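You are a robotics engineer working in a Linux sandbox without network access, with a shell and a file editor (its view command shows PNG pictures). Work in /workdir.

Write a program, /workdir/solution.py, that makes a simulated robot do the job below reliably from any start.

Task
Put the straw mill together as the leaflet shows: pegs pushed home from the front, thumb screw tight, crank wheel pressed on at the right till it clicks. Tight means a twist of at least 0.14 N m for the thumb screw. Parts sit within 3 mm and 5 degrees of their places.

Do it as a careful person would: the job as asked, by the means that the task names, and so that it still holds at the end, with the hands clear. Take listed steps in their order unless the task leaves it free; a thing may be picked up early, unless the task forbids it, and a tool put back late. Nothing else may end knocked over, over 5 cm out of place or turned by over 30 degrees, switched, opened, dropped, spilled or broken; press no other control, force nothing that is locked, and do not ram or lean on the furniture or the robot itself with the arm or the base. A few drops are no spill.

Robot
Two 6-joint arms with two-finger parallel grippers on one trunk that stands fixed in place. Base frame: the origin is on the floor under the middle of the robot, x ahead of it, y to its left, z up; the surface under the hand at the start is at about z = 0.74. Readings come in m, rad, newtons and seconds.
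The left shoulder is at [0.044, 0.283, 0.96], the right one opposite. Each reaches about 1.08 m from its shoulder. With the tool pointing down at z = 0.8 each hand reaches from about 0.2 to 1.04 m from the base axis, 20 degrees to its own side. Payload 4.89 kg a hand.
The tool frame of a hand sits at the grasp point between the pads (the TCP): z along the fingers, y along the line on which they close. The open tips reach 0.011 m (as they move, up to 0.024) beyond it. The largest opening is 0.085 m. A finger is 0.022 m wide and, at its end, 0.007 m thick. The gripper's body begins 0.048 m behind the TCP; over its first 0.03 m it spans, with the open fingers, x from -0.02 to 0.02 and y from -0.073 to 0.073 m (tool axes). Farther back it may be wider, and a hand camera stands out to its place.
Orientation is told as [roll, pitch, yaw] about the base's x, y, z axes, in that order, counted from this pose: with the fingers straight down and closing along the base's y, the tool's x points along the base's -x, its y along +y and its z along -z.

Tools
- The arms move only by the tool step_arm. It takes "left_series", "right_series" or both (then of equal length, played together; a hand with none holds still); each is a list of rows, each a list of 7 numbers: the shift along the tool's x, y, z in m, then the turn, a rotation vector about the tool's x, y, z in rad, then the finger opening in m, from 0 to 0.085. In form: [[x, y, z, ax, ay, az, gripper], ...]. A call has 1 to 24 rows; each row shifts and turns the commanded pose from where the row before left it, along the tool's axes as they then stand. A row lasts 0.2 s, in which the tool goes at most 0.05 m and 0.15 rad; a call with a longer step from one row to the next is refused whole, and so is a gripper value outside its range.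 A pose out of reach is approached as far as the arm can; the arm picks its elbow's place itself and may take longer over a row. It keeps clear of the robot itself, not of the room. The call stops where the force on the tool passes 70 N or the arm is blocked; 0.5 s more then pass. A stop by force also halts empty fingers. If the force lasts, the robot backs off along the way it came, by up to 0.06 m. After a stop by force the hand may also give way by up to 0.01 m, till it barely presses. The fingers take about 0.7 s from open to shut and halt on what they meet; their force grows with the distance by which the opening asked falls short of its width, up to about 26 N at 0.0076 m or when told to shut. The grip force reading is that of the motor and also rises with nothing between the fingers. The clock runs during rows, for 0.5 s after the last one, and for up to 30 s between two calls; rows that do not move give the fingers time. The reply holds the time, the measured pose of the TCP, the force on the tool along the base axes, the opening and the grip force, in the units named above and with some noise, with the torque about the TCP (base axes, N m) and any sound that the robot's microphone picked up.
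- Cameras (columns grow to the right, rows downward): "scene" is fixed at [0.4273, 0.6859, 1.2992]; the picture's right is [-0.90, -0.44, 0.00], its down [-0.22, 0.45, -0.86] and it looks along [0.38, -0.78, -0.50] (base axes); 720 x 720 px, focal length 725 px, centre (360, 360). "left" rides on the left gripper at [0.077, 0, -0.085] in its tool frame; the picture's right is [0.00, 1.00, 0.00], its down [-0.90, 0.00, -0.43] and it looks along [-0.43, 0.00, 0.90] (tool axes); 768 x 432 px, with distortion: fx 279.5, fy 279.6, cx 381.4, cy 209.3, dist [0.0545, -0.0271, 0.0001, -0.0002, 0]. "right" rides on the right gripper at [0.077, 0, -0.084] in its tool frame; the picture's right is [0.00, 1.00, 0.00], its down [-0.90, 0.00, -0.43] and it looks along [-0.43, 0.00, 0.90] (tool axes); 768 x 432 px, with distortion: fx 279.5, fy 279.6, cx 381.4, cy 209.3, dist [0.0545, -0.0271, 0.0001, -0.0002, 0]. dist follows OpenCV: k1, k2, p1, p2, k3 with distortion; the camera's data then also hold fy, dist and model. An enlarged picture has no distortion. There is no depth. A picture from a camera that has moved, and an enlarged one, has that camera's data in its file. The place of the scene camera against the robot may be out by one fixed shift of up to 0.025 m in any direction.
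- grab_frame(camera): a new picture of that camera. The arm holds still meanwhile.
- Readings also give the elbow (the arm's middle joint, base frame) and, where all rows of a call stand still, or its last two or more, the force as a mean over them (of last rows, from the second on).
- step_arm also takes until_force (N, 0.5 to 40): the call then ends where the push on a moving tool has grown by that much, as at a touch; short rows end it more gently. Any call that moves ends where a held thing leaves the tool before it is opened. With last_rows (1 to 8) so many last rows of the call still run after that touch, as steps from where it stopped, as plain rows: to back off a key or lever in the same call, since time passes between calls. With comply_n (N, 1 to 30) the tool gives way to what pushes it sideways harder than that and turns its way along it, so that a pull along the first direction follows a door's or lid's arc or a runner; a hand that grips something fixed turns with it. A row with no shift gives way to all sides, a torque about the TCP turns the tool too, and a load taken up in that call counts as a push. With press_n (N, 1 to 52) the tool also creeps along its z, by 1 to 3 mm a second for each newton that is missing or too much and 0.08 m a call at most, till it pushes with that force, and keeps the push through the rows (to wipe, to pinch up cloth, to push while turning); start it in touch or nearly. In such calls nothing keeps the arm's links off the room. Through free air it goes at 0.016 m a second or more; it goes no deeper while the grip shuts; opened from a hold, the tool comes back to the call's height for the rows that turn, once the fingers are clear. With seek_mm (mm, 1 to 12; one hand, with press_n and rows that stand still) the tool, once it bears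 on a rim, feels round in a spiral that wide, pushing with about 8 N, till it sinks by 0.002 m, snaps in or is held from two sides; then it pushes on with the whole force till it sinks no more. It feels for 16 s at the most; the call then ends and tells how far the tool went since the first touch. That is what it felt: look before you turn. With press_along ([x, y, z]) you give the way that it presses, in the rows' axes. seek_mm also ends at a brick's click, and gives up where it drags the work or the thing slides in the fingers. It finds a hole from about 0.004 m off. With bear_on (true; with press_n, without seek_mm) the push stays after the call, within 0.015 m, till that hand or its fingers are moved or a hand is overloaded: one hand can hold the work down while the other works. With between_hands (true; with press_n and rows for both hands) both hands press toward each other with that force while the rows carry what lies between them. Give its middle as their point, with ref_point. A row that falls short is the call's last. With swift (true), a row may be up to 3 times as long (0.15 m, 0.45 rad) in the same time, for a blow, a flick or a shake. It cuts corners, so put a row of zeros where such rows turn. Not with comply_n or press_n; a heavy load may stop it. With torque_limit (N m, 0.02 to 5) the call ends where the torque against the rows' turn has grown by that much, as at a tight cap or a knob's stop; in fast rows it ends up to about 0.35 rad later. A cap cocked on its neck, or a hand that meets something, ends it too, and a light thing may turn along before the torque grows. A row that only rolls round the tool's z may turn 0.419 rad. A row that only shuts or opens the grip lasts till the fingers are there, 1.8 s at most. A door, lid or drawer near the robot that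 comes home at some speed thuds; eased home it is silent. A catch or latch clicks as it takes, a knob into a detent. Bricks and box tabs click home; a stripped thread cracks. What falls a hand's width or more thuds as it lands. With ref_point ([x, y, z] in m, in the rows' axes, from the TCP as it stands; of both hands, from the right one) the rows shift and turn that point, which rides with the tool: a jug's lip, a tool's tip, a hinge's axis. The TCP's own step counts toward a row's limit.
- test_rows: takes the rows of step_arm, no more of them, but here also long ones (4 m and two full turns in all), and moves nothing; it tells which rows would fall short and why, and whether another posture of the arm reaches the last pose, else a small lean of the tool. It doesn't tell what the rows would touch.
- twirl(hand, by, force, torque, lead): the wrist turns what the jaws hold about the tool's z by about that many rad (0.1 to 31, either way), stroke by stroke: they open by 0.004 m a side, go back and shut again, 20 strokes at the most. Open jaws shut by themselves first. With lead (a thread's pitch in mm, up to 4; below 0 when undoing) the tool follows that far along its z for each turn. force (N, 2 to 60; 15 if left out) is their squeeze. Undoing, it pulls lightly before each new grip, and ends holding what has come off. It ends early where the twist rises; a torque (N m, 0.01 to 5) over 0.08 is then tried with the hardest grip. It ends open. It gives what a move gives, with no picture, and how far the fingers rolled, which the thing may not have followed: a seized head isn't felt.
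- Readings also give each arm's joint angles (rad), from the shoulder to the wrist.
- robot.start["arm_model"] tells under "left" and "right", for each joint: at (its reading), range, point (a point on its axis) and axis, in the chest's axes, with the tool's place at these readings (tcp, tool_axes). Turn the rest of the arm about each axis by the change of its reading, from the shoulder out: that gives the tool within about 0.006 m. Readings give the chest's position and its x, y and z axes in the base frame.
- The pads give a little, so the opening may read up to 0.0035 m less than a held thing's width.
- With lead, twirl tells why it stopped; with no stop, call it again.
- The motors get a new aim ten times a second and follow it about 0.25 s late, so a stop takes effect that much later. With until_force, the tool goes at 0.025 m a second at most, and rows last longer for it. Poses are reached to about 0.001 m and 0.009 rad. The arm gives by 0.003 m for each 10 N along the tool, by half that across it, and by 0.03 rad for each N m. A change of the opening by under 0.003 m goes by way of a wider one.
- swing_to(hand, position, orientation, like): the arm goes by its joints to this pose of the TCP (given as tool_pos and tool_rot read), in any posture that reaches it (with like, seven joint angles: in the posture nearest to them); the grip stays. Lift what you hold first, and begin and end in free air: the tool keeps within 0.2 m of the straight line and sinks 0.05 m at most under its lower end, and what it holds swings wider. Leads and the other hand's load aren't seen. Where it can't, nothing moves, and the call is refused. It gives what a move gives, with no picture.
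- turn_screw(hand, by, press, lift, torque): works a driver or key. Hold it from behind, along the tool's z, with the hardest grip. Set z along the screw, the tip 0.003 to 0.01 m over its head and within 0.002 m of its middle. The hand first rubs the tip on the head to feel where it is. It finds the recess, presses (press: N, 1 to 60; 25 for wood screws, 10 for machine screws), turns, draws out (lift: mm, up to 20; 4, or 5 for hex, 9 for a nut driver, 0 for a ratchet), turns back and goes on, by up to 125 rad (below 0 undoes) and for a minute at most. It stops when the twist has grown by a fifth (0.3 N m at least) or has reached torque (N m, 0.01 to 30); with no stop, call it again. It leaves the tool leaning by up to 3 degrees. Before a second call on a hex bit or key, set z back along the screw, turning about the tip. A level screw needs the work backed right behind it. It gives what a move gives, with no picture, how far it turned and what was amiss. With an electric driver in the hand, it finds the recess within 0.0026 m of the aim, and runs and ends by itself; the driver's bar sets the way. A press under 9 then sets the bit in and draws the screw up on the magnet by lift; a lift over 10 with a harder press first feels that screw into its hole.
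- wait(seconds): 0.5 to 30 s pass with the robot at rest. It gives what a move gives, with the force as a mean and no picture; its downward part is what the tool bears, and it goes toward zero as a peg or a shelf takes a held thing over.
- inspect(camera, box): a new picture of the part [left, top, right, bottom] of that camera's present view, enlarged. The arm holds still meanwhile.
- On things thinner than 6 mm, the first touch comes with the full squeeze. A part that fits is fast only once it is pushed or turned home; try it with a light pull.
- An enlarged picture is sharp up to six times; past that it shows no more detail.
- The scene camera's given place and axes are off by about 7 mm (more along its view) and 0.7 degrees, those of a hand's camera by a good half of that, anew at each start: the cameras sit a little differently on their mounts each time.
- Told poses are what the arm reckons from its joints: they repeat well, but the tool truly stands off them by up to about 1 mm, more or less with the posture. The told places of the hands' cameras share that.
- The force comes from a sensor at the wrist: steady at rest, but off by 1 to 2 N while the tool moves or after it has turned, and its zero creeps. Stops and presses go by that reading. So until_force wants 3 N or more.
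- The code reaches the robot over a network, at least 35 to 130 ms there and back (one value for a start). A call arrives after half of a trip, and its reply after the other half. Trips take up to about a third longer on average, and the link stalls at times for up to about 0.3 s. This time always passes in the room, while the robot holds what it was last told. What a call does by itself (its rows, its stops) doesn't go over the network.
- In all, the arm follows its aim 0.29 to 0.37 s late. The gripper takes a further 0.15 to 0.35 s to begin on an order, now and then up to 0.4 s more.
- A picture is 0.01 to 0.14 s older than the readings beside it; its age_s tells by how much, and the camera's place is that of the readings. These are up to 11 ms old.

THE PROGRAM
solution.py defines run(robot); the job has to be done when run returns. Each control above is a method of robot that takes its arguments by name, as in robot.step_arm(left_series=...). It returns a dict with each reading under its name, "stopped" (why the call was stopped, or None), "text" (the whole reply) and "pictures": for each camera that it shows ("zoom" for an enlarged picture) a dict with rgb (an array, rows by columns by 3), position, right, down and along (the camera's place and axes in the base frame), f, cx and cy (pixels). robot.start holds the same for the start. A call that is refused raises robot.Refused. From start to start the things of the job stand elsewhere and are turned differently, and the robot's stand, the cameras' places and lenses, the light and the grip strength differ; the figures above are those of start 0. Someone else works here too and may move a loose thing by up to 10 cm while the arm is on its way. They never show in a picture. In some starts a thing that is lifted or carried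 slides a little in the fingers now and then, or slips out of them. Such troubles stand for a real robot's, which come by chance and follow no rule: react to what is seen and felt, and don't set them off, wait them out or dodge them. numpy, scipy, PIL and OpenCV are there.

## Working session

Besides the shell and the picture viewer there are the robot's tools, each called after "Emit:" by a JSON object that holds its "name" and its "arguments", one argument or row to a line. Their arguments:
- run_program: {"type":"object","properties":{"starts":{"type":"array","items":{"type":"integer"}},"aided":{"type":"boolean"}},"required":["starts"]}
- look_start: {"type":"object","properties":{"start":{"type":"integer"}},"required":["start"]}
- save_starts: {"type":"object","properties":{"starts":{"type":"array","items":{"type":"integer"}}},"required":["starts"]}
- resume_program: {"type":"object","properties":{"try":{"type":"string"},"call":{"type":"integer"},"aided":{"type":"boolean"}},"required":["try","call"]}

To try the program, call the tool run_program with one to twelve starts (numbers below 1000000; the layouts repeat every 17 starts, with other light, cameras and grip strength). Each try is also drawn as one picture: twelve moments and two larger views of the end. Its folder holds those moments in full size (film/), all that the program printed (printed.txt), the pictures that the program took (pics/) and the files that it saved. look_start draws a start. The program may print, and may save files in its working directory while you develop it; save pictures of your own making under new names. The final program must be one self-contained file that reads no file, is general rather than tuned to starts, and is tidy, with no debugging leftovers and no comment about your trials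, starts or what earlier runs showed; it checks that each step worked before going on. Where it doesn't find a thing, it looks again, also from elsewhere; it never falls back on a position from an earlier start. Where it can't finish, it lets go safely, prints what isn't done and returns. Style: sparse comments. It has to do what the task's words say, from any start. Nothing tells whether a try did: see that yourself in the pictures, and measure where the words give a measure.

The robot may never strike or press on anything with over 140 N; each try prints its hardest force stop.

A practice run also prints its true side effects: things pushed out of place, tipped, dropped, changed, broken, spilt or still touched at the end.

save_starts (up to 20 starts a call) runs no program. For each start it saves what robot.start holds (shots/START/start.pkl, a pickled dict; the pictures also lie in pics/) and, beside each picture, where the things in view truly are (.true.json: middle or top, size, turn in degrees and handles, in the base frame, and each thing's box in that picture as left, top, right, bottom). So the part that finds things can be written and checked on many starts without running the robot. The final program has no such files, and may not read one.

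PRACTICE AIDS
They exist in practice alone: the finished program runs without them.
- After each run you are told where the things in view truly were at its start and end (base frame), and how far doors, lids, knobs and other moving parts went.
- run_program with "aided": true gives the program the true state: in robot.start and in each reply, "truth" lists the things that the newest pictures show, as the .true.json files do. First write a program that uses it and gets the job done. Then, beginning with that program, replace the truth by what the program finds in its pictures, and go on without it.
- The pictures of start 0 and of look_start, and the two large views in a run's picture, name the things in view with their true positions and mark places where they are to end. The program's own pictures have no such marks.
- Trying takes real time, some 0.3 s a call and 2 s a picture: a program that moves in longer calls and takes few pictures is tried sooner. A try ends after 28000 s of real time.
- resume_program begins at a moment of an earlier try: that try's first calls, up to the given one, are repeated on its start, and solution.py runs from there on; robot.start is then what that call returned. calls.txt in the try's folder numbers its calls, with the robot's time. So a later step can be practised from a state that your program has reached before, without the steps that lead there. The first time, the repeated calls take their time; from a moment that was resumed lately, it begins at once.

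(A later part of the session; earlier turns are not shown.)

```bash
cd /workdir && sed -n 900,1400p solution.py
```

```text
            tube = Round(Z, (-40, norm(b - a) / MM + 40), 45, 'black')
            found.append(Body('link', pose(a, R), Shape([tube], pitch=15.0)))
        return found

    def play(self, poses, **options):
        """Runs through the poses, a row for each. Tells whether it got to the end unstopped."""
        while poses:
            rows, aims = [], [self.aim]
            for T in np.array_split(np.array(poses), -(-len(poses) // 24))[0]:
                step = inv(aims[-1]) @ T
                row = np.round([*step[:3, 3], *rotvec(step), self.opening], 4)
                rows.append(row.tolist())
                aims.append(aims[-1] @ pose(row[:3], rot(row[3:6])))
            reply = self.rig.call('step_arm', **{f'{self.side}_series': rows}, **options)
            stopped = reply['stopped'] or ('fell short' if 'out of reach' in reply['text'] else '')
            done, self.aim, here = len(rows), aims[-1], self.T
            if stopped:
                passed = [(k, T) for k in range(done) for T in straight(aims[k], aims[k + 1], 0.3 * MM, 0.005)]
                done, self.aim = min(passed, key=lambda p: np.dot(offset(p[1], here), (1, 0.1)))
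                self.resync(0.0)
            lost = 'left the tool' in stopped
            if self.load and (lost or self.width < self.opening + 1.5 * MM):
                part, self.load = self.load.loosen(here @ inv(self.grip), 0, 0), None
                self.rig.lost.append(part)
                raise Setback(f'the {part.kind} slipped out of the fingers')
            if stopped and not lost:
                return False
            poses = poses[done:]
        return True

    def resync(self, share=1.0):
        """Rows count from the commanded pose, which is never told: draws its estimate toward the measured pose."""
        T, A = self.T, self.aim
        if not within(T, A, 2.5 * MM, 0.03):
            share = 1.0
        self.aim = pose(A[:3, 3] + share * (T - A)[:3, 3], A[:3, :3] @ rot(share * rotvec(inv(A) @ T)))

    def line(self, T, step=0.015, **options):
        still = [] if 'until_force' in options else [T]
        return self.play(straight(self.aim, T, step) + still, **options)

    def shift(self, by, step=0.01, **options):
        return self.line(pose(by) @ self.aim, step, **options)

    def set_opening(self, width):
        self.opening = float(np.clip(width, 0, OPEN))
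        self.play([self.aim] * 3)


def straight(A, B, step, angle=0.1):
    d, w = B[:3, 3] - A[:3, 3], rotvec(inv(A) @ B)
    n = int(max(norm(d) / step, norm(w) / angle)) + 1
    return [pose(A[:3, 3] + d * k / n, A[:3, :3] @ rot(w * k / n)) for k in range(1, n + 1)]


class Rig:
    """The robot with its latest readings, and its cameras with the errors of their mounts."""

    def __init__(self, robot):
        self.robot, self.state = robot, dict(robot.start)
        self.heard, self.lost = '', []
        self.lenses = dict(robot.start['pictures'])
        self.mounts = {name: Slack(0.015, 0.015) if name == 'scene' else Slack(0.006, 0.01) for name in self.lenses}
        self.hands = [Hand(self, 'right'), Hand(self, 'left')]

    def call(self, name, **arguments):
        try:
            reply = getattr(self.robot, name)(**arguments)
        except self.robot.Refused as refusal:
            raise Setback(f'{name} was refused: {refusal}')
        self.state.update(reply)
        self.heard += str(reply.get('heard', ''))
        return reply

    @property
    def clicked(self):
        return 'click' in self.heard or 'snap' in self.heard

    def other(self, hand):
        return self.hands[hand is self.hands[0]]

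    def photo(self, camera, box=None):
        rows, columns = self.lenses[camera]['rgb'].shape[:2]
        wide = [0, 0, columns, rows] if camera == 'scene' else [0.13 * columns, 0, 0.87 * columns, 0.74 * rows]
        picture = self.call('inspect', camera=camera, box=[int(v) for v in box or wide])['pictures']['zoom']
        return View(picture, self.mounts[camera], [b for h in self.hands for b in h.bodies()])

    def eye(self, hand):
        if hand is None:
            return camera_pose(self.lenses['scene']) @ self.mounts['scene'].T
        return hand.T @ hand.camera @ self.mounts[hand.side].T

    def shoot(self, hand, points, border=0.01):
        """An enlarged picture of the points by a hand's camera or, with no hand, by the scene camera."""
        camera = hand.side if hand else 'scene'
        lens = self.lenses[camera]
        size = np.array(lens['rgb'].shape[1::-1])
        C = apply(inv(self.eye(hand)), points)
        scale = lens['f'] / np.maximum(C[:, 2:], 0.02)
        lo = np.clip(((C[:, :2] - border) * scale).min(0) + [lens['cx'], lens['cy']], 0, size)
        hi = np.clip(((C[:, :2] + border) * scale).max(0) + [lens['cx'], lens['cy']], 0, size)
        half = size * max(((hi - lo) / size).max(), 1 / 6) / 2
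        middle = np.clip((lo + hi) / 2, half, size - half)
        return self.photo(camera, [*(middle - half), *(middle + half)])


# ---------------------------------------------------------------- moving clear of things

class Obstacles:
    """Points on all that an arm has to keep clear of, and the plane of the wall."""

    def __init__(self, bodies, points, wall):
        P, self.wall = np.vstack([points] + [apply(b.T, b.shape.skin) for b in bodies]), wall
        self.points = P[P[:, 2] > TABLE + 2 * MM]
        self.tall = P[P[:, 2] > TABLE + 0.04][::5]

    def nearest(self, shape, T, far=0.04):
        """The distance of the point nearest to the shape, and that point."""
        P, corners = self.points, apply(T, shape.corners)
        for k, lo, hi in zip(range(3), corners.min(0) - far, corners.max(0) + far):
            P = P[(P[:, k] > lo) & (P[:, k] < hi)]
        gaps = shape.distance(apply(inv(T), P))
        return (gaps.min(), P[gaps.argmin()]) if (gaps < far).any() else (far, None)

    def gap(self, shape, T):
        return min(self.nearest(shape, T)[0], self.plane_gap(apply(T, shape.corners), TABLE))

    def plane_gap(self, points, floor):
        return min(points[..., 2].min() - floor, (points @ self.wall[:3]).min() + self.wall[3])

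    def link_gap(self, hand, q):
        links = hand.chain(q)[1]
        gaps = [segment_distance(self.tall, a, b).min(initial=1.0) for a, b in links]
        return min(*gaps, self.plane_gap(links, TABLE + 0.04)) - hand.LINK

    def arm_gap(self, hand, T):
        """The least distance of the arm and its load from anything; negative where the pose is out of reach."""
        q = hand.ik(T)
        if np.isnan(q[0]):
            return -1.0
        solids = [(gripper(hand.width), T)] + ([(hand.load.shape, T @ inv(hand.grip))] if hand.load else [])
        return min(self.link_gap(hand, q), *(self.gap(*solid) for solid in solids))


def raised(hand, T, level):
    """The pose lifted to the level; as far as the arm's reach demands, it leans outward and is drawn in."""
    if level <= T[2, 3]:
        return T
    out, place = unit((T[:3, 3] - hand.shoulder) * [1, 1, 0]), np.r_[T[:2, 3], level]
    poses = np.array([pose(place - out * 0.01 * max(k - 8, 0), rot(np.cross(out, Z) * 0.025 * min(k, 8)) @ T[:3, :3])
                      for k in range(40)])
    return poses[(hand.ik(poses)[:, 2] > 0.3).argmax()]


def sweep(hand, A, B):
    """Poses from A to B that turn as the joints would and, where that is in reach, keep to the straight line."""
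    qa, qb = hand.ik(np.array([A, B]), strict=False)
    if np.isnan(qa + qb).any():
        return straight(A, B, 0.02)
    n = int(max(norm(B[:3, 3] - A[:3, 3]) / 0.02, np.abs(qb - qa).max() / 0.1)) + 1
    shares = np.arange(1, n) / n
    arcs = [hand.chain(qa + (qb - qa) * k)[0] for k in shares]
    line = [pose(A[:3, 3] + (B - A)[:3, 3] * k, T[:3, :3]) for k, T in zip(shares, arcs)]
    smooth = np.abs(np.diff(hand.ik(np.array(line + [B])), axis=0, prepend=[qa])).max() < 0.3
    return (line if smooth else arcs) + [B]


def route(hand, goal, obstacles):
    """The best of the ways at several heights, as rows that slow down near things; None if none is clear."""
    start, best, lowest = hand.aim, None, np.inf
    least = min(0.008, *(obstacles.arm_gap(hand, T) - 1.5 * MM for T in (start, goal)))
    for back, rise in itertools.product((0, 0.03, 0.07), (0, 0.03, 0.06, 0.1, 0.14, 0.19, 0.25, 0.32)):
        cost = 6 * rise + 200 * back
        if cost > lowest:
            break
        level, approach = min(start[2, 3], goal[2, 3]) + rise, goal @ pose(-back * Z)
        corners = [start, raised(hand, start, level), raised(hand, approach, level), approach, goal]
        poses = [T for A, B in zip(corners, corners[1:]) if not np.allclose(A, B) for T in sweep(hand, A, B)] or [goal]
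        gaps = list(itertools.takewhile(lambda gap: gap > least, (obstacles.arm_gap(hand, T) for T in poses)))
        cost += np.sum(np.clip(1 - np.array(gaps) / 0.025, 0, 3) ** 2)
        if len(gaps) == len(poses) and cost < lowest:
            best, lowest = paced([start] + poses, np.clip(gaps, 0.008, 0.025 if hand.load else 0.04)), cost
    return best


def paced(poses, steps):
    """Rows along the poses with the given step lengths, easing in and out."""
    poses = np.array(poses)
    turns = Rotation.from_matrix(poses[:, :3, :3])
    rows = np.maximum(norm(np.diff(poses[:, :3, 3], axis=0)) / steps, (turns[:-1].inv() * turns[1:]).magnitude() / 0.13)
    clock = np.r_[0, np.cumsum(rows + 1e-6)]
    ticks = np.cumsum(np.convolve(np.ones(int(clock[-1]) + 1), np.ones(3)))
    ticks = np.minimum(ticks / ticks[-1] * clock[-1], clock[-1])
    places = np.array([np.interp(ticks, clock, poses[:, k, 3]) for k in range(3)]).T
    return [pose(p, R) for p, R in zip(places, Slerp(clock, turns)(ticks).as_matrix())]


def vantages(hand, target, distance, heading=0.0, lean=(0, 0)):
    """Tool poses that show the target beside the fingers; the later ones lean outward, for more reach."""
    out = unit((target - hand.shoulder) * [1, 1, 0])
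    upright = rot(Z * (np.arctan2(out[1], out[0]) + np.radians(heading))) @ DOWN
    sight = hand.camera[:3, 3] + distance * unit(np.array([-0.27, 0, 1]))
    for more in range(0, 50, 5):
        R = rot(np.cross(out, Z) * np.radians(lean[0] + more) + out * np.radians(lean[1])) @ upright
        T = pose(target - R @ sight, R)
        if hand.ik(T)[2] > 0.5:
            yield T


def resting_pose(hand, eye, target):
    """A pose to wait in that keeps the arm out of the sight from the eye to the target."""
    def clearance(T):
        points = [apply(T, gripper(OPEN).corners)] + [spread(a, b, 0.02) for a, b in hand.chain(hand.ik(T))[1]]
        return min(segment_distance(np.vstack(points), eye, target).min(), 0.11)

    spots = [(x, y, z) for z in (0.12, 0.04, 0.22) for y in (0, -0.12, 0.1) for x in (0.44, 0.34)]
    poses = [pose(hand.shoulder + hand.mirror * spot, DOWN) for spot in spots]
    return max((T for T in poses if not np.isnan(hand.ik(T)[0])), key=clearance)


# ---------------------------------------------------------------- choosing grips

TIGHT, ROOMY = 1.5 * MM, 7 * MM
HOVER, LIFT = 0.06, 0.04
ALL_ROUND = range(-180, 180, 10)
ROLLER_GRIPS = [(turned(X, range(-30, 31, 6)), 40, 0, range(-21, 22, 7), range(-35, 36, 7), (6, 9)),
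                (turned(X, range(-30, 31, 15)), 40, 0, (-40, -30, 30, 40), range(-60, 61, 15), (6, 9)),
                (turned(X, range(-30, 31, 15)), 12, 0, (-68, -60, 60, 68), range(-60, 61, 15), (5, 9))]
# The frames in which the fingers close along y, the width, the height of the spot gripped,
# its shifts along x, the tool's leans about y, and how far the tips go past the spot.
GRIPS = {
    'pale roller': ROLLER_GRIPS,
    'dark roller': ROLLER_GRIPS,
    'saddle': [([np.eye(4)], 11.6, 20.5, range(-24, 25, 6), ALL_ROUND, (0, 3, 6, 10)),
               ([pose(20.5 * MM * Z, rot(X * np.pi / 2))], 10, 0, range(-22, 23, 11), ALL_ROUND, (0, 3, 6)),
               ([np.eye(4)], 11.6, 11, (-55, 55), ALL_ROUND, (0, 3, 6))],
    'bridge': [([np.eye(4)], 32, 9, range(-30, 31, 6), ALL_ROUND, (-3, -1, 1, 3, 5, 6.5)),
               ([pose(9 * MM * Z, rot(X * np.pi / 2))], 18, 0, range(-30, 31, 15), ALL_ROUND, (-6, 0, 6)),
               ([np.eye(4)], 20, 9, (-60, 60), ALL_ROUND, (-1, 2, 5))],
    'peg': [([A @ turn(Z * np.pi / 2) for A in turned(Y, (0, 90))], 18, 0, (-20, -17, -14, -11), ALL_ROUND,
             (-1, 1, 3, 5, 6.5)),
            ([A @ turn(Z * np.pi / 2) for A in turned(Y, (0, 90))], 6, 0, (18,), ALL_ROUND, (5,))],
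    'screw': [(turned(Z, range(0, 180, 30)), 31, 38, (0,), range(-180, 180, 5), (3, 6)),
              (turned(Z, range(0, 180, 30)), 7.6, 10, (0,), range(100, 261, 10), (2, 6))],
    'guide': [(turned(Z, [90]), 54, 11, range(-20, 21, 10), range(-180, 180, 6), (-2, 1, 4, 6.5, 8.5)),
              (turned(Z, (90, 270)), 54, 11, range(11, 24), range(-20, -7), (-5, -3.5, -2)),
              ([np.eye(4)], 60, 8, (-12, 0, 12), ALL_ROUND, (-2, 1, 5))],
    'wheel': [(turned(Z, range(0, 180, 15)), 56, 10, (-3, 0, 3), range(-180, 180, 10), (-2, 0, 2, 4, 7))],
}


class Grips:
    """The ways to hold a part: the tool's poses in the part's frame, the widths, and how poor each hold is.

    Grips that meet the part askew reach farther, but are only good for bringing it to a better place.
    """

    def __init__(self, kind):
        shape, rows = SHAPES[kind], []
        for frames, width, height, shifts, leans, depths in GRIPS[kind]:
            tip = tip_reach(width * MM)
            leaning = [L @ F @ pose(R=DOWN) for L in turned(Y, leans) for F in EITHER_WAY]
            pad = np.array(list(itertools.product(range(-10, 11, 2), [width / 2 - 1], np.arange(-24.5, 0)))) * MM
            for shift, L, depth in itertools.product(shifts, leaning, depths):
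                tips = pose((shift * MM, 0, height * MM)) @ L @ pose(Z * depth * MM)
                cover = np.sum(shape.distance(apply(frames[0] @ tips, pad)) < 0)
                rows += [(F @ tips, tip, width * MM, cover, (shift - np.mean(shifts)) / 25) for F in frames]
        best = max(row[3] for row in rows)
        rows = [(tips, tip, width, 2.5 * (1 - cover / best) ** 2 + (45 / cover) ** 2 + lever ** 2, 0)
                for tips, tip, width, cover, lever in rows if cover > 30]
        sound = [row for row in rows if row[3] < 1.5]
        some = np.random.default_rng(0).permutation(len(sound))[:800]
        rows += [(tips @ turn(X * np.radians(skew)), tip, width + 0.4 * MM * abs(skew), cost + 1 + abs(skew) / 10, skew)
                 for tips, tip, width, cost, _ in (sound[k] for k in some) for skew in (-20, -10, 10, 20)]
        self.T = np.array([tips @ pose(-tip * Z) for tips, tip, *_ in rows])
        self.width, self.cost, self.skew = np.array([row[2:] for row in rows]).T
        self.inverse, self.middle, self.skin = np.linalg.inv(self.T), shape.middle, shape.skin
        self.groups = [(w, self.width == w) for w in np.unique(self.width)]

    def cramp(self, point, margin, back=0.0):
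        """For each grip, the cost of the hand's nearness to a point in the part's frame."""
        local, gap = self.inverse[:, :3] @ np.r_[point, 1] + back * Z, np.empty(len(self.T))
        for width, k in self.groups:
            gap[k] = gripper(width + margin).distance(local[k])
        return np.where(gap > TIGHT, 3 * ramp(gap, ROOMY, TIGHT) ** 2, np.inf)

    def fouled(self, k):
        """The grips that the part itself is in the way of, judged by its point nearest to the hand in grip k."""
        gaps = gripper(self.width[k] + 6 * MM).distance(apply(self.inverse[k], self.skin))
        return np.isinf(self.cramp(self.skin[gaps.argmin()], 6 * MM))


grips_of = functools.lru_cache(None)(Grips)


def awkwardness(hand, ways):
    """The cost to the arm of going through the poses along the first axis."""
    q = hand.ik(ways)
    stretch, roll, fold = q[..., 2].min(0), np.abs(q[..., 5]).max(0), np.abs(q[..., 4] - np.pi / 2).max(0)
    cost = 3 * ramp(stretch, 0.6, 0.25) ** 2 + ramp(roll, 2.6, 2.9) + 2 * ramp(fold, 0.7, 1.1)
    wrists = ways[..., :2, 3] - hand.length * ways[..., :2, 2]
    apart = norm(wrists - hand.rig.other(hand).shoulder[:2]).min(0)
    return np.where((stretch > 0.2) & (roll < 2.9) & (np.ptp(q[..., 5], axis=0) < 3) & (apart > 0.3), cost, np.inf)


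class Place:
    """A pose of a part, with the moves that a hand holding it there has to be free to make."""

    def __init__(self, T, moves, margin, cost, short=None, screens=()):
        self.T, self.moves, self.margin, self.cost = T, moves, margin, cost
        self.seat, self.short, self.screens = short is not None, short, screens

    def ways(self, tool):
        return np.array([M @ tool @ pose(-back * Z) for M, back in self.moves])

    def leans(self, grips):
        """For each grip, the tool's angle to the vertical; infinite where it is too flat or too near the table."""
        tool = self.T @ grips.T
        lean = np.arccos(np.clip(-tool[:, 2, 2], -1, 1))
        usable = (lean < np.radians(75)) & (grips.skew == 0) if self.seat else lean < np.radians(61)
        for width, group in grips.groups:
            k, corners = usable & group, np.vstack([gripper(width + m).corners for m in (0, self.margin)])
            heights = tool[k, 2, :3] @ corners.T + tool[k, 2, 3:] - TABLE
            usable[k] = (heights > np.where(corners[:, 2] > 0, 1.8 * MM, 0.01)).all(1)
        return np.where(usable, lean, np.inf)

    def strain(self, hands, grips):
        """For each hand and grip, how awkward it is; infinite where it is out of reach."""
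        tool, cost = self.T @ grips.T, np.full((len(hands), len(grips.T)), np.inf, np.float32)
        lean = self.leans(grips)
        usable = np.isfinite(lean)
        ways, middle = self.ways(tool[usable]), apply(self.moves[-1][0] @ self.T, grips.middle)
        for hand, row in zip(hands, cost):
            sights = ways[-1, :, :3] @ hand.camera[:, 3] - middle
            hidden = [b.shape.cast(apply(inv(b.T), middle), sights @ b.T[:3, :3]).min(0) < 1 for b in self.screens]
            row[usable] = awkwardness(hand, ways) + lean[usable] ** 2 + 1.5 * np.any(hidden, 0) + self.cost
        return cost

    def admits(self, hand, obstacles):
        """Whether there is reach and room for the hand, with its load as it now sits in the fingers."""
        ways, shape = self.ways(self.T @ hand.grip), gripper(hand.width + self.margin)
        joints = hand.ik(ways)
        gaps = (min(obstacles.gap(shape, T), obstacles.link_gap(hand, q)) for T, q in zip(ways, joints))
        return not np.isnan(joints).any() and all(gap > 0 for gap in gaps)


def on_table(T, cost=0.0, margin=14 * MM):
    moves = [(pose(up * Z), back) for up, back in ((0, 0), (0.02, 0), (LIFT, 0), (0, 0.025), (0, HOVER))]
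    return Place(T, moves, margin, cost)


def seats(step, mill, screens, goals=None):
    """The places at which to let go of a part; one that slides down by itself may be let go a little short."""
    R, places = mill[:3, :3], []
    for short in np.array(step.shorts) * MM:
        shifts = np.linspace(-step.way * short, step.entry, int(step.depth / 0.02) + 2)
        moves = [(pose(R @ (d - shifts[0])), 0) for d in (*shifts, step.standoff)]
        if step.kind == 'screw':
            moves[1:1] = [(mill @ pose(-8 * MM * Z) @ A @ inv(mill), 0) for A in turned(Z, (-50, -25, 0, 25, 50))]
        for G in goals or step.goals:
            knob_up = 5 * ramp(G[2, 0], -1, -0.97) + 0.5 * (1 + G[2, 0]) if step.kind == 'wheel' else 0.0
            places.append(Place(mill @ pose(shifts[0]) @ G, moves, 8 * MM, knob_up + 300 * short, short, screens))
    return places


Leg = collections.namedtuple('Leg', 'hand grip width skew source target cost')


class Handover:
    """A stop in the air where the other hand takes the part, by a grip that can set it down the right way up."""
    seat, moves, margin = False, None, 12 * MM
    BACKS = (0, 0.025, HOVER)

    def __init__(self, kind):
        self.grips, self.takers = grips_of(kind), {}
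        leans = on_table(pose((TABLE - MM) * Z) @ RESTS[kind]).leans(self.grips)
        self.cost = np.where(self.grips.skew, np.inf, self.grips.cost + leans ** 2)

    def splay(self, givers, takers):
        cosine = self.grips.T[givers, :3, 2] @ self.grips.T[takers, :3, 2].T
        return np.where(np.abs(cosine) < 0.52, 4 * cosine ** 2, np.inf) + self.cost[takers]

    def strain(self, hands, grips):
        order = np.argsort(self.cost)
        best = order[np.unique(grips.T[order, :3, 2].round(2), axis=0, return_index=True)[1]]
        return np.tile(np.float32(3 + self.splay(slice(None), best).min(1)), (len(hands), 1))

    def match(self, k):
        """Tells whether this grip leaves room for the other hand, and notes the grip for that one."""
        grips = self.grips
        skin = gripper(grips.width[k] + self.margin).skin
        points = np.vstack([apply(grips.T[k], skin - back * Z) for back in self.BACKS])
        cost = self.splay(k, slice(None))
        while cost.min() < np.inf:
            taker = cost.argmin()
            shape, local = gripper(grips.width[taker] + self.margin), apply(grips.inverse[taker], points)
            gaps, back = min(((shape.distance(local + b * Z), b) for b in self.BACKS), key=lambda g: g[0].min())
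            cost[grips.fouled(taker) | (grips.cramp(points[gaps.argmin()], self.margin, back) > 0.3)] = np.inf
            if cost[taker] < np.inf:
                self.takers[grips.T[k].tobytes()] = taker
                return True
        return False

    def next_leg(self, leg, hand):
        k = self.takers[leg.grip.tobytes()]
        return Leg(hand, self.grips.T[k], self.grips.width[k], 0, self, None, 0)

    def meeting(self, giver, leg, spots, obstacles):
        """The part's pose above one of the spots that is easiest on both arms, or None."""
        right, left = (giver.grip[:3, 2], leg.grip[:3, 2])[::int(giver.mirror[1])]
        across, up = unit(right - left), -unit(right + left)
        level, found = np.array([np.cross(across, up), across, up]), []
        for spot, rise, yaw, pitch in itertools.product(spots, (0.13, 0.22), np.arange(-1.2, 1.3, 0.3), (0, 0.3, 0.6)):
            R = rot(Z * yaw) @ rot(-Y * pitch) @ level
            T = pose(spot + rise * Z - R @ self.grips.middle, R)
            ways = [(hand, np.array([T @ grip @ pose(-back * Z) for back in self.BACKS]))
                    for hand, grip in ((giver, giver.grip), (leg.hand, leg.grip))]
            found.append((sum(awkwardness(*way) for way in ways) + 4 * rise + abs(yaw) / 2, T, ways))
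        for cost, T, ways in sorted(found, key=lambda f: f[0]):
            if cost < np.inf and all(obstacles.arm_gap(hand, tool) > 0.02 for hand, tools in ways for tool in tools):
                return T
        return None


class Planner:
    """Finds the hands, grips and stops on the table that bring a part to a seat. Room is checked only as needed."""

    def __init__(self, hands, part, sources, targets, obstacles):
        self.hands, self.obstacles, self.grips = hands, obstacles, grips_of(part.kind)
        self.places = sources + targets
        self.start = np.float32([0] * len(sources) + [np.inf] * len(targets))
        self.strain = np.array([p.strain(hands, self.grips) for p in self.places])
        self.cramp = np.zeros_like(self.strain[:, :1])
        self.hold = self.grips.cost.astype(np.float32)
        self.checked = set()

    def check(self, index, h, k):
        """Checks one hold. The nearest point found counts against all other grips as well."""
        self.checked.add((index, h, k))
        place, grips = self.places[index], self.grips
        if isinstance(place, Handover):
            self.strain[index, :, k] += 0 if place.match(k) else np.inf
            return
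        ways, shape = place.ways(place.T @ grips.T[k]), gripper(grips.width[k] + place.margin)
        self.hold[grips.fouled(k)] = np.inf
        nearest = [self.obstacles.nearest(shape, T, ROOMY) for T in ways]
        (gap, point), (M, back) = min(zip(nearest, place.moves), key=lambda pair: pair[0][0])
        for other, row, strain in zip(self.places, self.cramp, self.strain):
            if gap < ROOMY and other.moves is place.moves and strain.min() < np.inf:
                row[:] = np.maximum(row, grips.cramp(apply(inv(M @ other.T), point), place.margin, back))
        hand = self.hands[h]
        if gap > TIGHT and min(self.obstacles.link_gap(hand, q) for q in hand.ik(ways)) < 0.012:
            self.strain[index, h, norm(grips.T[:, :3, 2] - grips.T[k, :3, 2]) < 0.01] = np.inf

    def cheapest(self, legs):
        """The cost of the best way, and its holds (place, hand, grip) in order, as far as is known by now."""
        cost, final = self.strain + self.cramp, np.array([p.seat or isinstance(p, Handover) for p in self.places])
        reached, stages, ends = self.start, [], []
        for _ in range(legs):
            live = np.isfinite(reached)
            carried = (reached[live, None, None] + cost[live]).min(0, initial=np.inf) + self.hold
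            stages.append((reached, carried))
            placed = (carried + cost).min((1, 2))
            ends.append(np.where(final, placed, np.inf))
            reached = np.where(final, np.inf, placed)
        last, place = np.unravel_index(np.argmin(ends), (legs, len(cost)))
        total, holds = ends[last][place], []
        for reached, carried in stages[last::-1]:
            h, k = np.unravel_index((carried + cost[place]).argmin(), carried.shape)
            source = (reached + cost[:, h, k]).argmin()
            holds, place = [(source, h, k), (place, h, k)] + holds, source
        return total, holds

    def first_leg(self, legs):
        for _ in range(1500):
            total, holds = self.cheapest(legs)
            if total == np.inf:
                break
            if self.checked.issuperset(holds):
                (source, h, k), (target, _, _) = holds[:2]
                return Leg(self.hands[h], self.grips.T[k], self.grips.width[k], self.grips.skew[k],
                           self.places[source], self.places[target], total)
            for hold in set(holds) - self.checked:
                self.check(*hold)
        return None


# ---------------------------------------------------------------- the bench

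class Bench:
    """What stands on the table, and the looking that finds it."""

    def __init__(self, rig):
        self.rig, self.mill, self.wall, self.wary = rig, None, np.array([0, 0, 0, np.inf]), False
        self.fixtures, self.loose, self.mounted, self.disproved = [], [], {}, []
        self.clutter = self.scenery = self.spots = self.brink = np.zeros((0, 3))

    def things(self, but=None):
        return [b for b in (*self.fixtures, *self.mounted.values(), *self.loose) if b is not but]

    def obstacles(self, hand=None, but=None):
```

```bash
cd /workdir && sed -n 1400,1800p solution.py
```

```text
    def obstacles(self, hand=None, but=None):
        """What is on and behind the table and, for a given hand, the other arm with its load."""
        bodies = self.things(but)
        if hand:
            other = self.rig.other(hand)
            bodies += other.bodies() + ([Body(other.load.kind, other.T @ inv(other.grip))] if other.load else [])
        return Obstacles(bodies, self.clutter, self.wall)

    def move(self, hand, goal):
        """After a surprise, and till the next part is in, the arms go slowly and stop at a touch."""
        rows = route(hand, goal, self.obstacles(hand))
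        if rows is None:
            raise Setback(f'no clear way for the {hand.side} arm')
        if not (hand.play(rows, until_force=20) if self.wary else hand.play(rows)):
            self.wary = True
            raise Setback(f'the {hand.side} arm was stopped on its way')
        hand.resync(0.3)

    def park(self, hand):
        if norm(hand.T[:3, 3] - hand.home[:3, 3]) > 0.02:
            self.move(hand, hand.home)

    def travel(self, hand, goal):
        self.park(self.rig.other(hand))
        self.move(hand, goal)

    def face(self, hand, target, distance, heading=0.0, lean=(0, 0), above=0.0):
        """Brings a hand's camera to bear on the target, if there is room for that."""
        obstacles = self.obstacles()
        for farther in (1, 1.15, 1.3, 1.5):
            for T in vantages(hand, target, distance * farther, heading, lean):
                if T[2, 3] > TABLE + above and obstacles.arm_gap(hand, T) > 0.025:
                    self.park(self.rig.other(hand))
                    if route(hand, T, self.obstacles(hand)):
                        self.move(hand, T)
                        return True
        return False

    def overlook(self, targets, heading=0.0):
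        """Wide views of the targets from high above, each by the nearer hand."""
        views = []
        for hand in self.rig.hands:
            for target in targets:
                nearer = norm(target - hand.shoulder) <= norm(target - self.rig.other(hand).shoulder)
                if nearer and self.face(hand, target, 0.44, heading, above=0.32):
                    views.append(self.rig.photo(hand.side))
        return views

    def find_mill(self):
        views = []
        for x, y in ((0.8, 0.12), (0.55, 0.2), (0.9, 0.4), (0.5, 0.5)):
            views += self.overlook(np.array([(x, -y, TABLE), (x, y, TABLE)]))
            chart = Chart(views, (0.3, -0.7), (1.2, 0.7), 5 * MM)
            for _, T in chart.search('mill', turned(Z, range(0, 180, 15)), 3):
                self.mill = Body('mill', T).loosen(T, (0.02, 0.02, MM), (0, 0, 0.2))
                fit(views, [self.mill], [self.mill.slack], blurs=(8, 5))
                if self.calibrate(views) > 0.75:
                    self.fixtures.append(self.mill)
                    return views
                for slack in [*self.rig.mounts.values(), *(v.slack for v in views)]:
                    slack.x = np.zeros(6)
        raise Setback("the mill's frame was not found")

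    def calibrate(self, views, blurs=(4, 2.5, 1.5)):
        """Fits the mill together with the mounts of the hands' cameras."""
        slacks = [self.mill.slack] + [self.rig.mounts[h.side] for h in self.rig.hands]
        fit(views, [self.mill], slacks, blurs=blurs)
        fit(views, [self.mill], slacks + [v.slack for v in views], blurs=(1, 0.5, 0.3))
        return support(views, self.mill)[0]

    def align_scene(self):
        for hand in self.rig.hands:
            hand.home = resting_pose(hand, self.rig.eye(None)[:3, 3], self.mill.middle)
        for hand in self.rig.hands:
            self.park(hand)
        wide, mount = self.rig.photo('scene'), self.rig.mounts['scene']
        for trace in trace_all([wide], [self.mill], [], MM):
            du, dv = trace.best_shift(40)
            mount.x[3:5] += dv / wide.f, -du / wide.f
        close = self.rig.shoot(None, apply(self.mill.T, self.mill.shape.corners), 0.02)
        fit([wide, close], [self.mill], [mount], blurs=(1.5, 1, 0.5, 0.3))
        return wide

    def find_leaflet(self, views):
        """The leaflet stands behind the mill and faces its front, which the bare frame does not tell."""
        M = self.mill.T
        chart = Chart(views, M[:2, 3] - 0.55, M[:2, 3] + 0.55, 7 * MM, [self.mill])
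        slope = turn(X * np.radians(53.5))
        headings = turned(Z, [a + b for a in (0, 180) for b in range(-16, 17, 4)])
        found = []
        for score, T in chart.search('leaflet', [pose(R=M[:3, :3]) @ h @ slope for h in headings], 6):
            leaflet = Body('leaflet', T).loosen(T, (0.03, 0.03, 0.5 * MM), (0.01, 0, 0.1), T @ inv(slope))
            fit(views, [leaflet], [leaflet.slack], [self.mill], (10, 6, 3, 1.5))
            found.append((score + support(views, leaflet, [self.mill], 1.0)[0], leaflet))
        score, leaflet = max(found, key=lambda f: f[0])
        if score < 0.9:
            return False
        if apply(inv(M), leaflet.middle)[1] < 0:
            self.mill.loosen(pose((TABLE - M[2, 3]) * Z) @ M @ turn(Z * np.pi), (0.01, 0.01, MM), (0, 0, 0.05))
        self.fixtures.append(leaflet)
        self.find_wall(chart, leaflet)
        return True

    def find_wall(self, chart, leaflet):
        """Takes a wall to rise where the table ends behind the leaflet."""
        top = chart.grid[ndimage.binary_opening(chart.level(0)[0][0] > 0.7, iterations=2)]
        back = self.mill.T[:3, 1]
        self.wall = np.r_[-back, (np.vstack([top, apply(leaflet.T, leaflet.shape.corners)]) @ back).max()]

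    def around_mill(self, heading=0.0):
        spots = [(0.32, 0.12), (0.32, -0.12), (0.1, -0.2), (0.1, 0.2)]
        return self.overlook(apply(self.mill.T, [(s * x, y, 0) for s in (1, -1) for x, y in spots]), heading)

    def survey(self):
        views = self.find_mill() + self.around_mill()
        self.calibrate(views)
        scene = self.align_scene()
        if not self.find_leaflet(views + [scene]):
            views += self.overlook(apply(self.mill.T, [(x, y, 0) for x in (-0.2, 0.2) for y in (-0.35, 0.35)]))
            if not self.find_leaflet(views + [scene]):
                raise Setback('the leaflet was not found')
        close = self.close_views()
        self.calibrate(views + close, (2.5, 1.5))
        missing = self.find(views, [step.kind for step in STEPS] + ['block'])
        self.map_table(views)
        if not missing:
            self.scenery = self.clutter

    def close_views(self):
        views, corners = [], apply(self.mill.T, self.mill.shape.corners)
        for hand in self.rig.hands:
            for heading, lean in ((-90, (15, 20)), (0, (35, 0)), (0, (0, 0)), (90, (15, -20))):
                if self.face(hand, self.mill.middle, 0.25, heading, lean):
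                    views.append(self.rig.shoot(hand, corners, 0.02))
        return views

    def registered(self, views):
        """The views, with each camera's place adjusted to the mill as it shows in the picture."""
        for view in views:
            view.slack = Slack(1.5 * MM, 0.002)
        fit(views, [self.mill], [v.slack for v in views], self.things(), (1, 0.5, 0.25))
        return views

    def round_mill(self):
        views = self.close_views()
        return self.registered(views + [self.rig.shoot(None, apply(self.mill.T, self.mill.shape.corners), 0.02)])

    def glance(self, hand, part):
        corners = apply(part.T, part.shape.corners)
        return self.registered([self.rig.shoot(hand, corners, 0.03), self.rig.shoot(None, corners, 0.05)])

    def search(self, kinds):
        """Looks the table over anew, from one side after another, until the first of these kinds is all there."""
        self.loose, self.rig.lost = self.loose + self.rig.lost, []
        for heading in (0, 50, -50):
            views = self.around_mill(heading)
            self.loose = [part for part in self.loose if self.refit(views, part)]
            missing = list((collections.Counter(kinds) - collections.Counter(b.kind for b in self.loose)).elements())
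            missing = missing and self.find(views, missing, self.round_mill())
            self.map_table(views)
            if kinds[0] not in missing:
                return

    def extent(self):
        corners = apply(self.mill.T, list(itertools.product((-0.56, 0.56), (-0.34, 0.34), (0,))))
        return corners.min(0), corners.max(0)

    def chart(self, views):
        return Chart(views, *self.extent(), 2.5 * MM, self.things())

    def foreign(self, points):
        """Whether the places lie on things that are known not to belong to the kit."""
        return cKDTree(self.scenery[:, :2]).query(points[..., :2], distance_upper_bound=0.01)[0] < np.inf

    def weigh(self, views, body, score):
        """Fits a guess to the nearest views. If both its colours' score and its edges speak for it, yields it rated."""
        views = [v for v in views if v.holds(v.project(body.middle), 20)]
        views = sorted(views, key=lambda v: norm(v.T[:3, 3] - body.middle) / v.f)[:6]
        fit(views, [body], [body.slack], self.things(), (3, 1.5, 0.6))
        share, samples = support(views, body, self.things())
        doubts = sum(b.kind == body.kind and norm(b.middle - body.middle) < 0.02 for b in self.disproved)
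        sunk = apply(body.T, body.shape.corners)[:, 2].min() < TABLE - 7 * MM
        needed = 0.85 if self.foreign(body.middle) else 0.62 if score > 0.3 else 0.75
        if samples > 60 and share > needed and not sunk:
            yield share + max(score, 0.3) / 3 - 0.15 * doubts, body

    def lying(self, chart, kind, stance):
        poses = [h @ stance for h in headings(kind, stance)]
        for score, T in chart.search(kind, poses, 7, -0.5 * self.foreign(chart.grid)):
            yield from self.weigh(chart.views, Body(kind, T).loosen(T, 5 * MM, (0.01, 0.01, 0.15)), score)

    def fallen(self, views, kind):
        """Rated bodies in any attitude and at any height, or in the part's own seat."""
        starts = [self.mill.T @ G for step in STEPS if step.kind == kind for G in step.goals[::6]]
        volume = Volume(views, *self.extent(), self.things(), SHAPES[kind])
        guesses = volume.search(volume.likely[~self.foreign(volume.likely)], starts, 20)
        for score, T in guesses + [(0.5, T) for T in starts]:
            yield from self.weigh(views, Body(kind, T).loosen(upright(kind, T), 5 * MM, 0.2), 2 * score - 0.3)

    def find(self, views, kinds, close=()):
        """Adds things of these kinds and returns those not found. With close views, they may lie any way."""
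        chart, missing, found, views = self.chart(views), list(kinds), [], [*views, *close]
        for kind in sorted(set(kinds)):
            for stance in STANCES[kind][:None if close else 1]:
                found += self.lying(chart, kind, stance)
            found += self.fallen(views, kind) if close else []
        for _, best in sorted(found, key=lambda c: -c[0]):
            if best.kind not in missing or self.clashes(best):
                continue
            rivals = [b for _, b in found if b.kind == best.kind and norm(b.middle - best.middle) < 0.02]
            body = max((b for b in rivals if not self.clashes(b)), key=lambda b: merit(views, b, self.things()))
            missing.remove(body.kind)
            (self.fixtures if body.kind == 'block' else self.loose).append(body)
            if 'roller' in body.kind and body.T[2, 3] < TABLE + 29 * MM:
                if chart.bare(apply(body.T, [(0, -0.03, 0), (0, 0.03, 0)])).max() < 0.5:
                    self.fixtures.append(Body('cradle', pose((TABLE + 25 * MM - body.T[2, 3]) * Z) @ body.T))
        return missing

    def clashes(self, body):
        """Whether the body cuts into a known thing, or is its double."""
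        skin = apply(body.T, body.shape.skin)
        others = [b for b in self.things() if {b.kind, body.kind} != {'screw', 'block'}]
        gaps = (b.shape.distance(apply(inv(b.T), skin)) for b in others)
        return any(np.mean(gap < -MM) > 0.1 or np.mean(gap < MM) > 0.7 for gap in gaps)

    def map_table(self, views):
        """Notes how far the table goes, and takes whatever else hides its green top for a low obstacle."""
        chart = self.chart(views)
        bare = ndimage.binary_opening(chart.level(0)[0][0] > 0.7, iterations=6)
        top = cv2.fillConvexPoly(np.zeros(bare.shape, np.uint8), cv2.convexHull(np.argwhere(bare)[:, ::-1]), 1)
        inland = ndimage.distance_transform_edt(top) * chart.cell
        self.spots, self.brink = chart.grid[::8, ::8].reshape(-1, 3), chart.grid[inland < 0.01]
        filled, layers = inland > 0.01, []
        for height in np.arange(5, 21, 5) * MM:
            colours, bare = chart.level(height)
            filled = ndimage.binary_opening(filled & (bare < 0.4) & (colours.sum(0) > 0.5), np.ones((4, 4)))
            layers.append(chart.grid[filled] + height * Z)
        self.clutter = np.vstack(layers)

    def free_spots(self, part, count):
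        """Spots with room for the part: spread out, away from the table's edge and within easy reach."""
        spots, half = self.spots, (part.shape.hi - part.shape.lo)[:2] / 2
        room = self.taken(part).query(spots[:, :2])[0]
        spare = room - (part.shape.radius if part.kind in SPINS else half.mean() + 0.01)
        cost = 2 * self.reach(spots) + norm(spots - part.middle) - 8 * np.minimum(spare, 0.04) + 0.4 * (spare < 0.012)
        cost[room < half.min() + 0.02] = np.inf
        while count and cost.min() < np.inf:
            spot, count = spots[cost.argmin()], count - 1
            cost[norm(spots - spot) < 0.13] = np.inf
            yield spot

    def taken(self, but):
        return cKDTree(np.vstack([self.obstacles(but=but).points, self.brink])[::3, :2])

    def reach(self, spots):
        return np.max([norm(spots - hand.shoulder) for hand in self.rig.hands], axis=0)

    def stations(self, part, stances, count):
        """Places to set the part down at, in any of the stances and at any heading."""
        taken, places = self.taken(part), []
        attitudes = [h @ s for s in stances for h in turned(Z, range(0, 360, 30))]
        for spot, A in itertools.product(self.free_spots(part, count), attitudes):
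            T = pose(spot - apply(A, part.shape.middle) * [1, 1, 0]) @ A
            room = taken.query(apply(T, part.shape.skin[::11])[:, :2])[0].min()
            if room > 0.012:
                places.append(on_table(T, 1.5 + 2 * ramp(room, 0.045, 0.012) + 3 * ramp(self.reach(spot), 1.0, 1.2)))
        return places

    def at_rest(self, part):
        """The part's pose as it would lie on what is under it; None if it is too far from any such pose."""
        T, shape = upright(part.kind, part.T), part.shape
        spins = turned(Z, range(360) if part.kind in SPINS else (0, 180))
        up = max(((stance @ S)[2, :3] for stance in STANCES[part.kind] for S in spins), key=lambda up: up @ T[2, :3])
        level = T @ pose(shape.middle) @ turn(np.cross(up, T[2, :3])) @ pose(-shape.middle)
        floors = {'cradle': 5 * MM, 'block': 4 * MM, 'mill': 14 * MM}
        under = [floors[b.kind] for b in self.fixtures
                 if b.kind in floors and (np.abs(apply(inv(b.T), part.middle)) < b.shape.hi)[:2].all()]
        level[2, 3] += TABLE + max(under, default=0) - apply(level, shape.corners)[:, 2].min()
        return level if norm(apply(level - T, shape.corners)).max() < 4.5 * MM and not part.propped else None

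    def refit(self, views, part):
        """Fits a loose part afresh, lying level if the pictures bear that out. Tells whether it is there."""
        level, before = self.at_rest(part), upright(part.kind, part.T)

        def refine(*freedom):
            fit(views, [part.loosen(*freedom)], [part.slack], self.things(), (3, 1.5, 0.7, 0.3))
            return support(views, part, self.things())[0], part.T

        share, T = 0.0, before
        if level is not None:
            roll = 0.1 if part.kind == 'wheel' and level[2, 2] < 0.5 else 0.005
            share, T = refine(level, (5 * MM, 5 * MM, 0.3 * MM), (roll, roll, 0.15))
        if share < 0.75:
            better, free = refine(before, 1.5 * MM, 0.04)
            if better > share + 0.06:
                T, part.propped = free, True
        part.loosen(T if part.kind == 'wheel' else spun(part.kind, T, before), 0, 0)
        if part.kind in ('bridge', 'guide'):
            self.tell_top(views, part)
        return support(views, part, self.things())[0] > 0.65

    def tell_top(self, views, part):
        """Only the bridge's nut and the guide's rails show which way up they lie."""
        slab = part.shape.solids[0]
        flipped = Body(part.kind, part.T @ pose(slab.lo + slab.hi, rot(X * np.pi)))
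        if merit(views, flipped, self.things(part)) > merit(views, part, self.things()) + 4:
            part.loosen(flipped.T, 0, 0)

    def relocate(self, hand, part):
        if not self.refit([self.rig.shoot(hand, apply(part.T, part.shape.corners), 0.015)], part):
            self.loose.remove(part)
            self.disproved.append(part)
            raise Setback(f'the {part.kind} is not where it was')

    def seize(self, part, leg):
        hand, opening = leg.hand, leg.hand.opening
        hand.set_opening(leg.width - 0.012 - 0.4 * MM * abs(leg.skew))
        if not -(4 + 0.4 * abs(leg.skew)) * MM < hand.width - leg.width < 2 * MM:
            hand.set_opening(opening)
            raise Setback(f'the fingers did not close on the {part.kind} as they should')
        self.loose = [b for b in self.loose if b is not part]
        hand.load, hand.grip, part.propped = part, inv(part.T) @ hand.T, False

    def sight(self, hand, spot=None):
        """Fits the held part and, near the given spot, the mill as this hand sees it. Returns the mill's pose."""
        part, T, pads = hand.load, hand.T @ inv(hand.grip), hand.T @ pose(0.016 * Z)
        part.loosen(T, 0, 0)
        mill, points = Body('mill', self.mill.T), apply(T, part.shape.corners)
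        others = self.things(self.mill) + [mill, part]
        if spot is None:
            views = [self.rig.shoot(hand, points)]
        else:
            points = np.vstack([points, spot])
            views = [self.rig.shoot(hand, points, 0.04), self.rig.shoot(None, points, 0.05)]
            mill.loosen(mill.T, MM, 0.003, pose(spot))
            views[1].slack = Slack(2 * MM, 0.002)
            fit(views, [mill], [mill.slack, views[1].slack], others, (1, 0.5, 0.25))

        def refine(start, freedom):
            part.loosen(start, np.array([freedom, 1, freedom]) * 0.5 * MM, np.array([1, freedom, 1]) * 0.005, pads)
            fit(views, [part], [part.slack], others)
            return support(views, part, others)[0], part.T

        if support(views, part, others)[1] < 25:
            return mill.T
        share, found = refine(T, 1 if spot is None else 4)
        if share < 0.8:
            shifts = [5 * X, -5 * X, 5 * Z, -5 * Z, *np.outer(range(0, 22, 3), unit(-pads[2, :3] * [1, 0, 1]))]
            slid = [pads @ pose(d * MM) @ A @ inv(pads) @ T for A in turned(Y, range(-30, 31, 5)) for d in shifts]
            slid.sort(key=lambda S: -support(views, part.loosen(S, 0, 0), others, 1.5)[0])
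            other = max((refine(S, 8) for S in slid[:6]), key=lambda pair: pair[0])
            if other[0] > max(share + 0.04, 0.75):
                share, found = other
        part.loosen(found, 0, 0)
        if share < 0.55:
            self.wary = True
            raise Setback(f'the {part.kind} is not seen in the fingers')
        hand.grip = inv(part.T) @ hand.T
        return mill.T

    def examine(self, views, part):
        """Fits a part in the mill. Tells whether it is well seen; if not, its pose is left as it was."""
        T = part.T
        part.loosen(T, 2 * MM, 0.04)
        fit(views, [part], [part.slack], self.things(), (2, 1, 0.5, 0.25))
        share, samples = support(views, part, self.things())
        seen = share > 0.7 and samples > 60
        part.loosen(part.T if seen else T, 0, 0)
        return seen


# ---------------------------------------------------------------- setting parts in

class Fitting:
    """A hand at work on the seat of one part."""

    def __init__(self, bench, hand, step, place):
        self.bench, self.hand, self.step, self.place = bench, hand, step, place
        self.mill = bench.mill.T
        self.goal = pose(step.way * place.short) @ inv(self.mill) @ place.T
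        self.way = self.mill[:3, :3] @ step.way
        self.mouth = apply(self.mill, self.goal[:3, 3] + Z * step.entry)

    def tool(self, shift):
        return self.mill @ pose(shift) @ self.goal @ self.hand.grip

    def outside(self, distance):
        return self.tool(-distance * self.step.way)

    @property
    def to_go(self):
        return (self.outside(0) - self.hand.T)[:3, 3] @ self.way

    def look(self):
        self.mill = self.bench.sight(self.hand, self.mouth)
        if not self.place.admits(self.hand, self.bench.obstacles(self.hand)):
            raise Setback(f'the {self.step.name} has shifted too far in the fingers')

    def bring(self):
        self.bench.travel(self.hand, self.tool(self.step.standoff))
        self.look()
```

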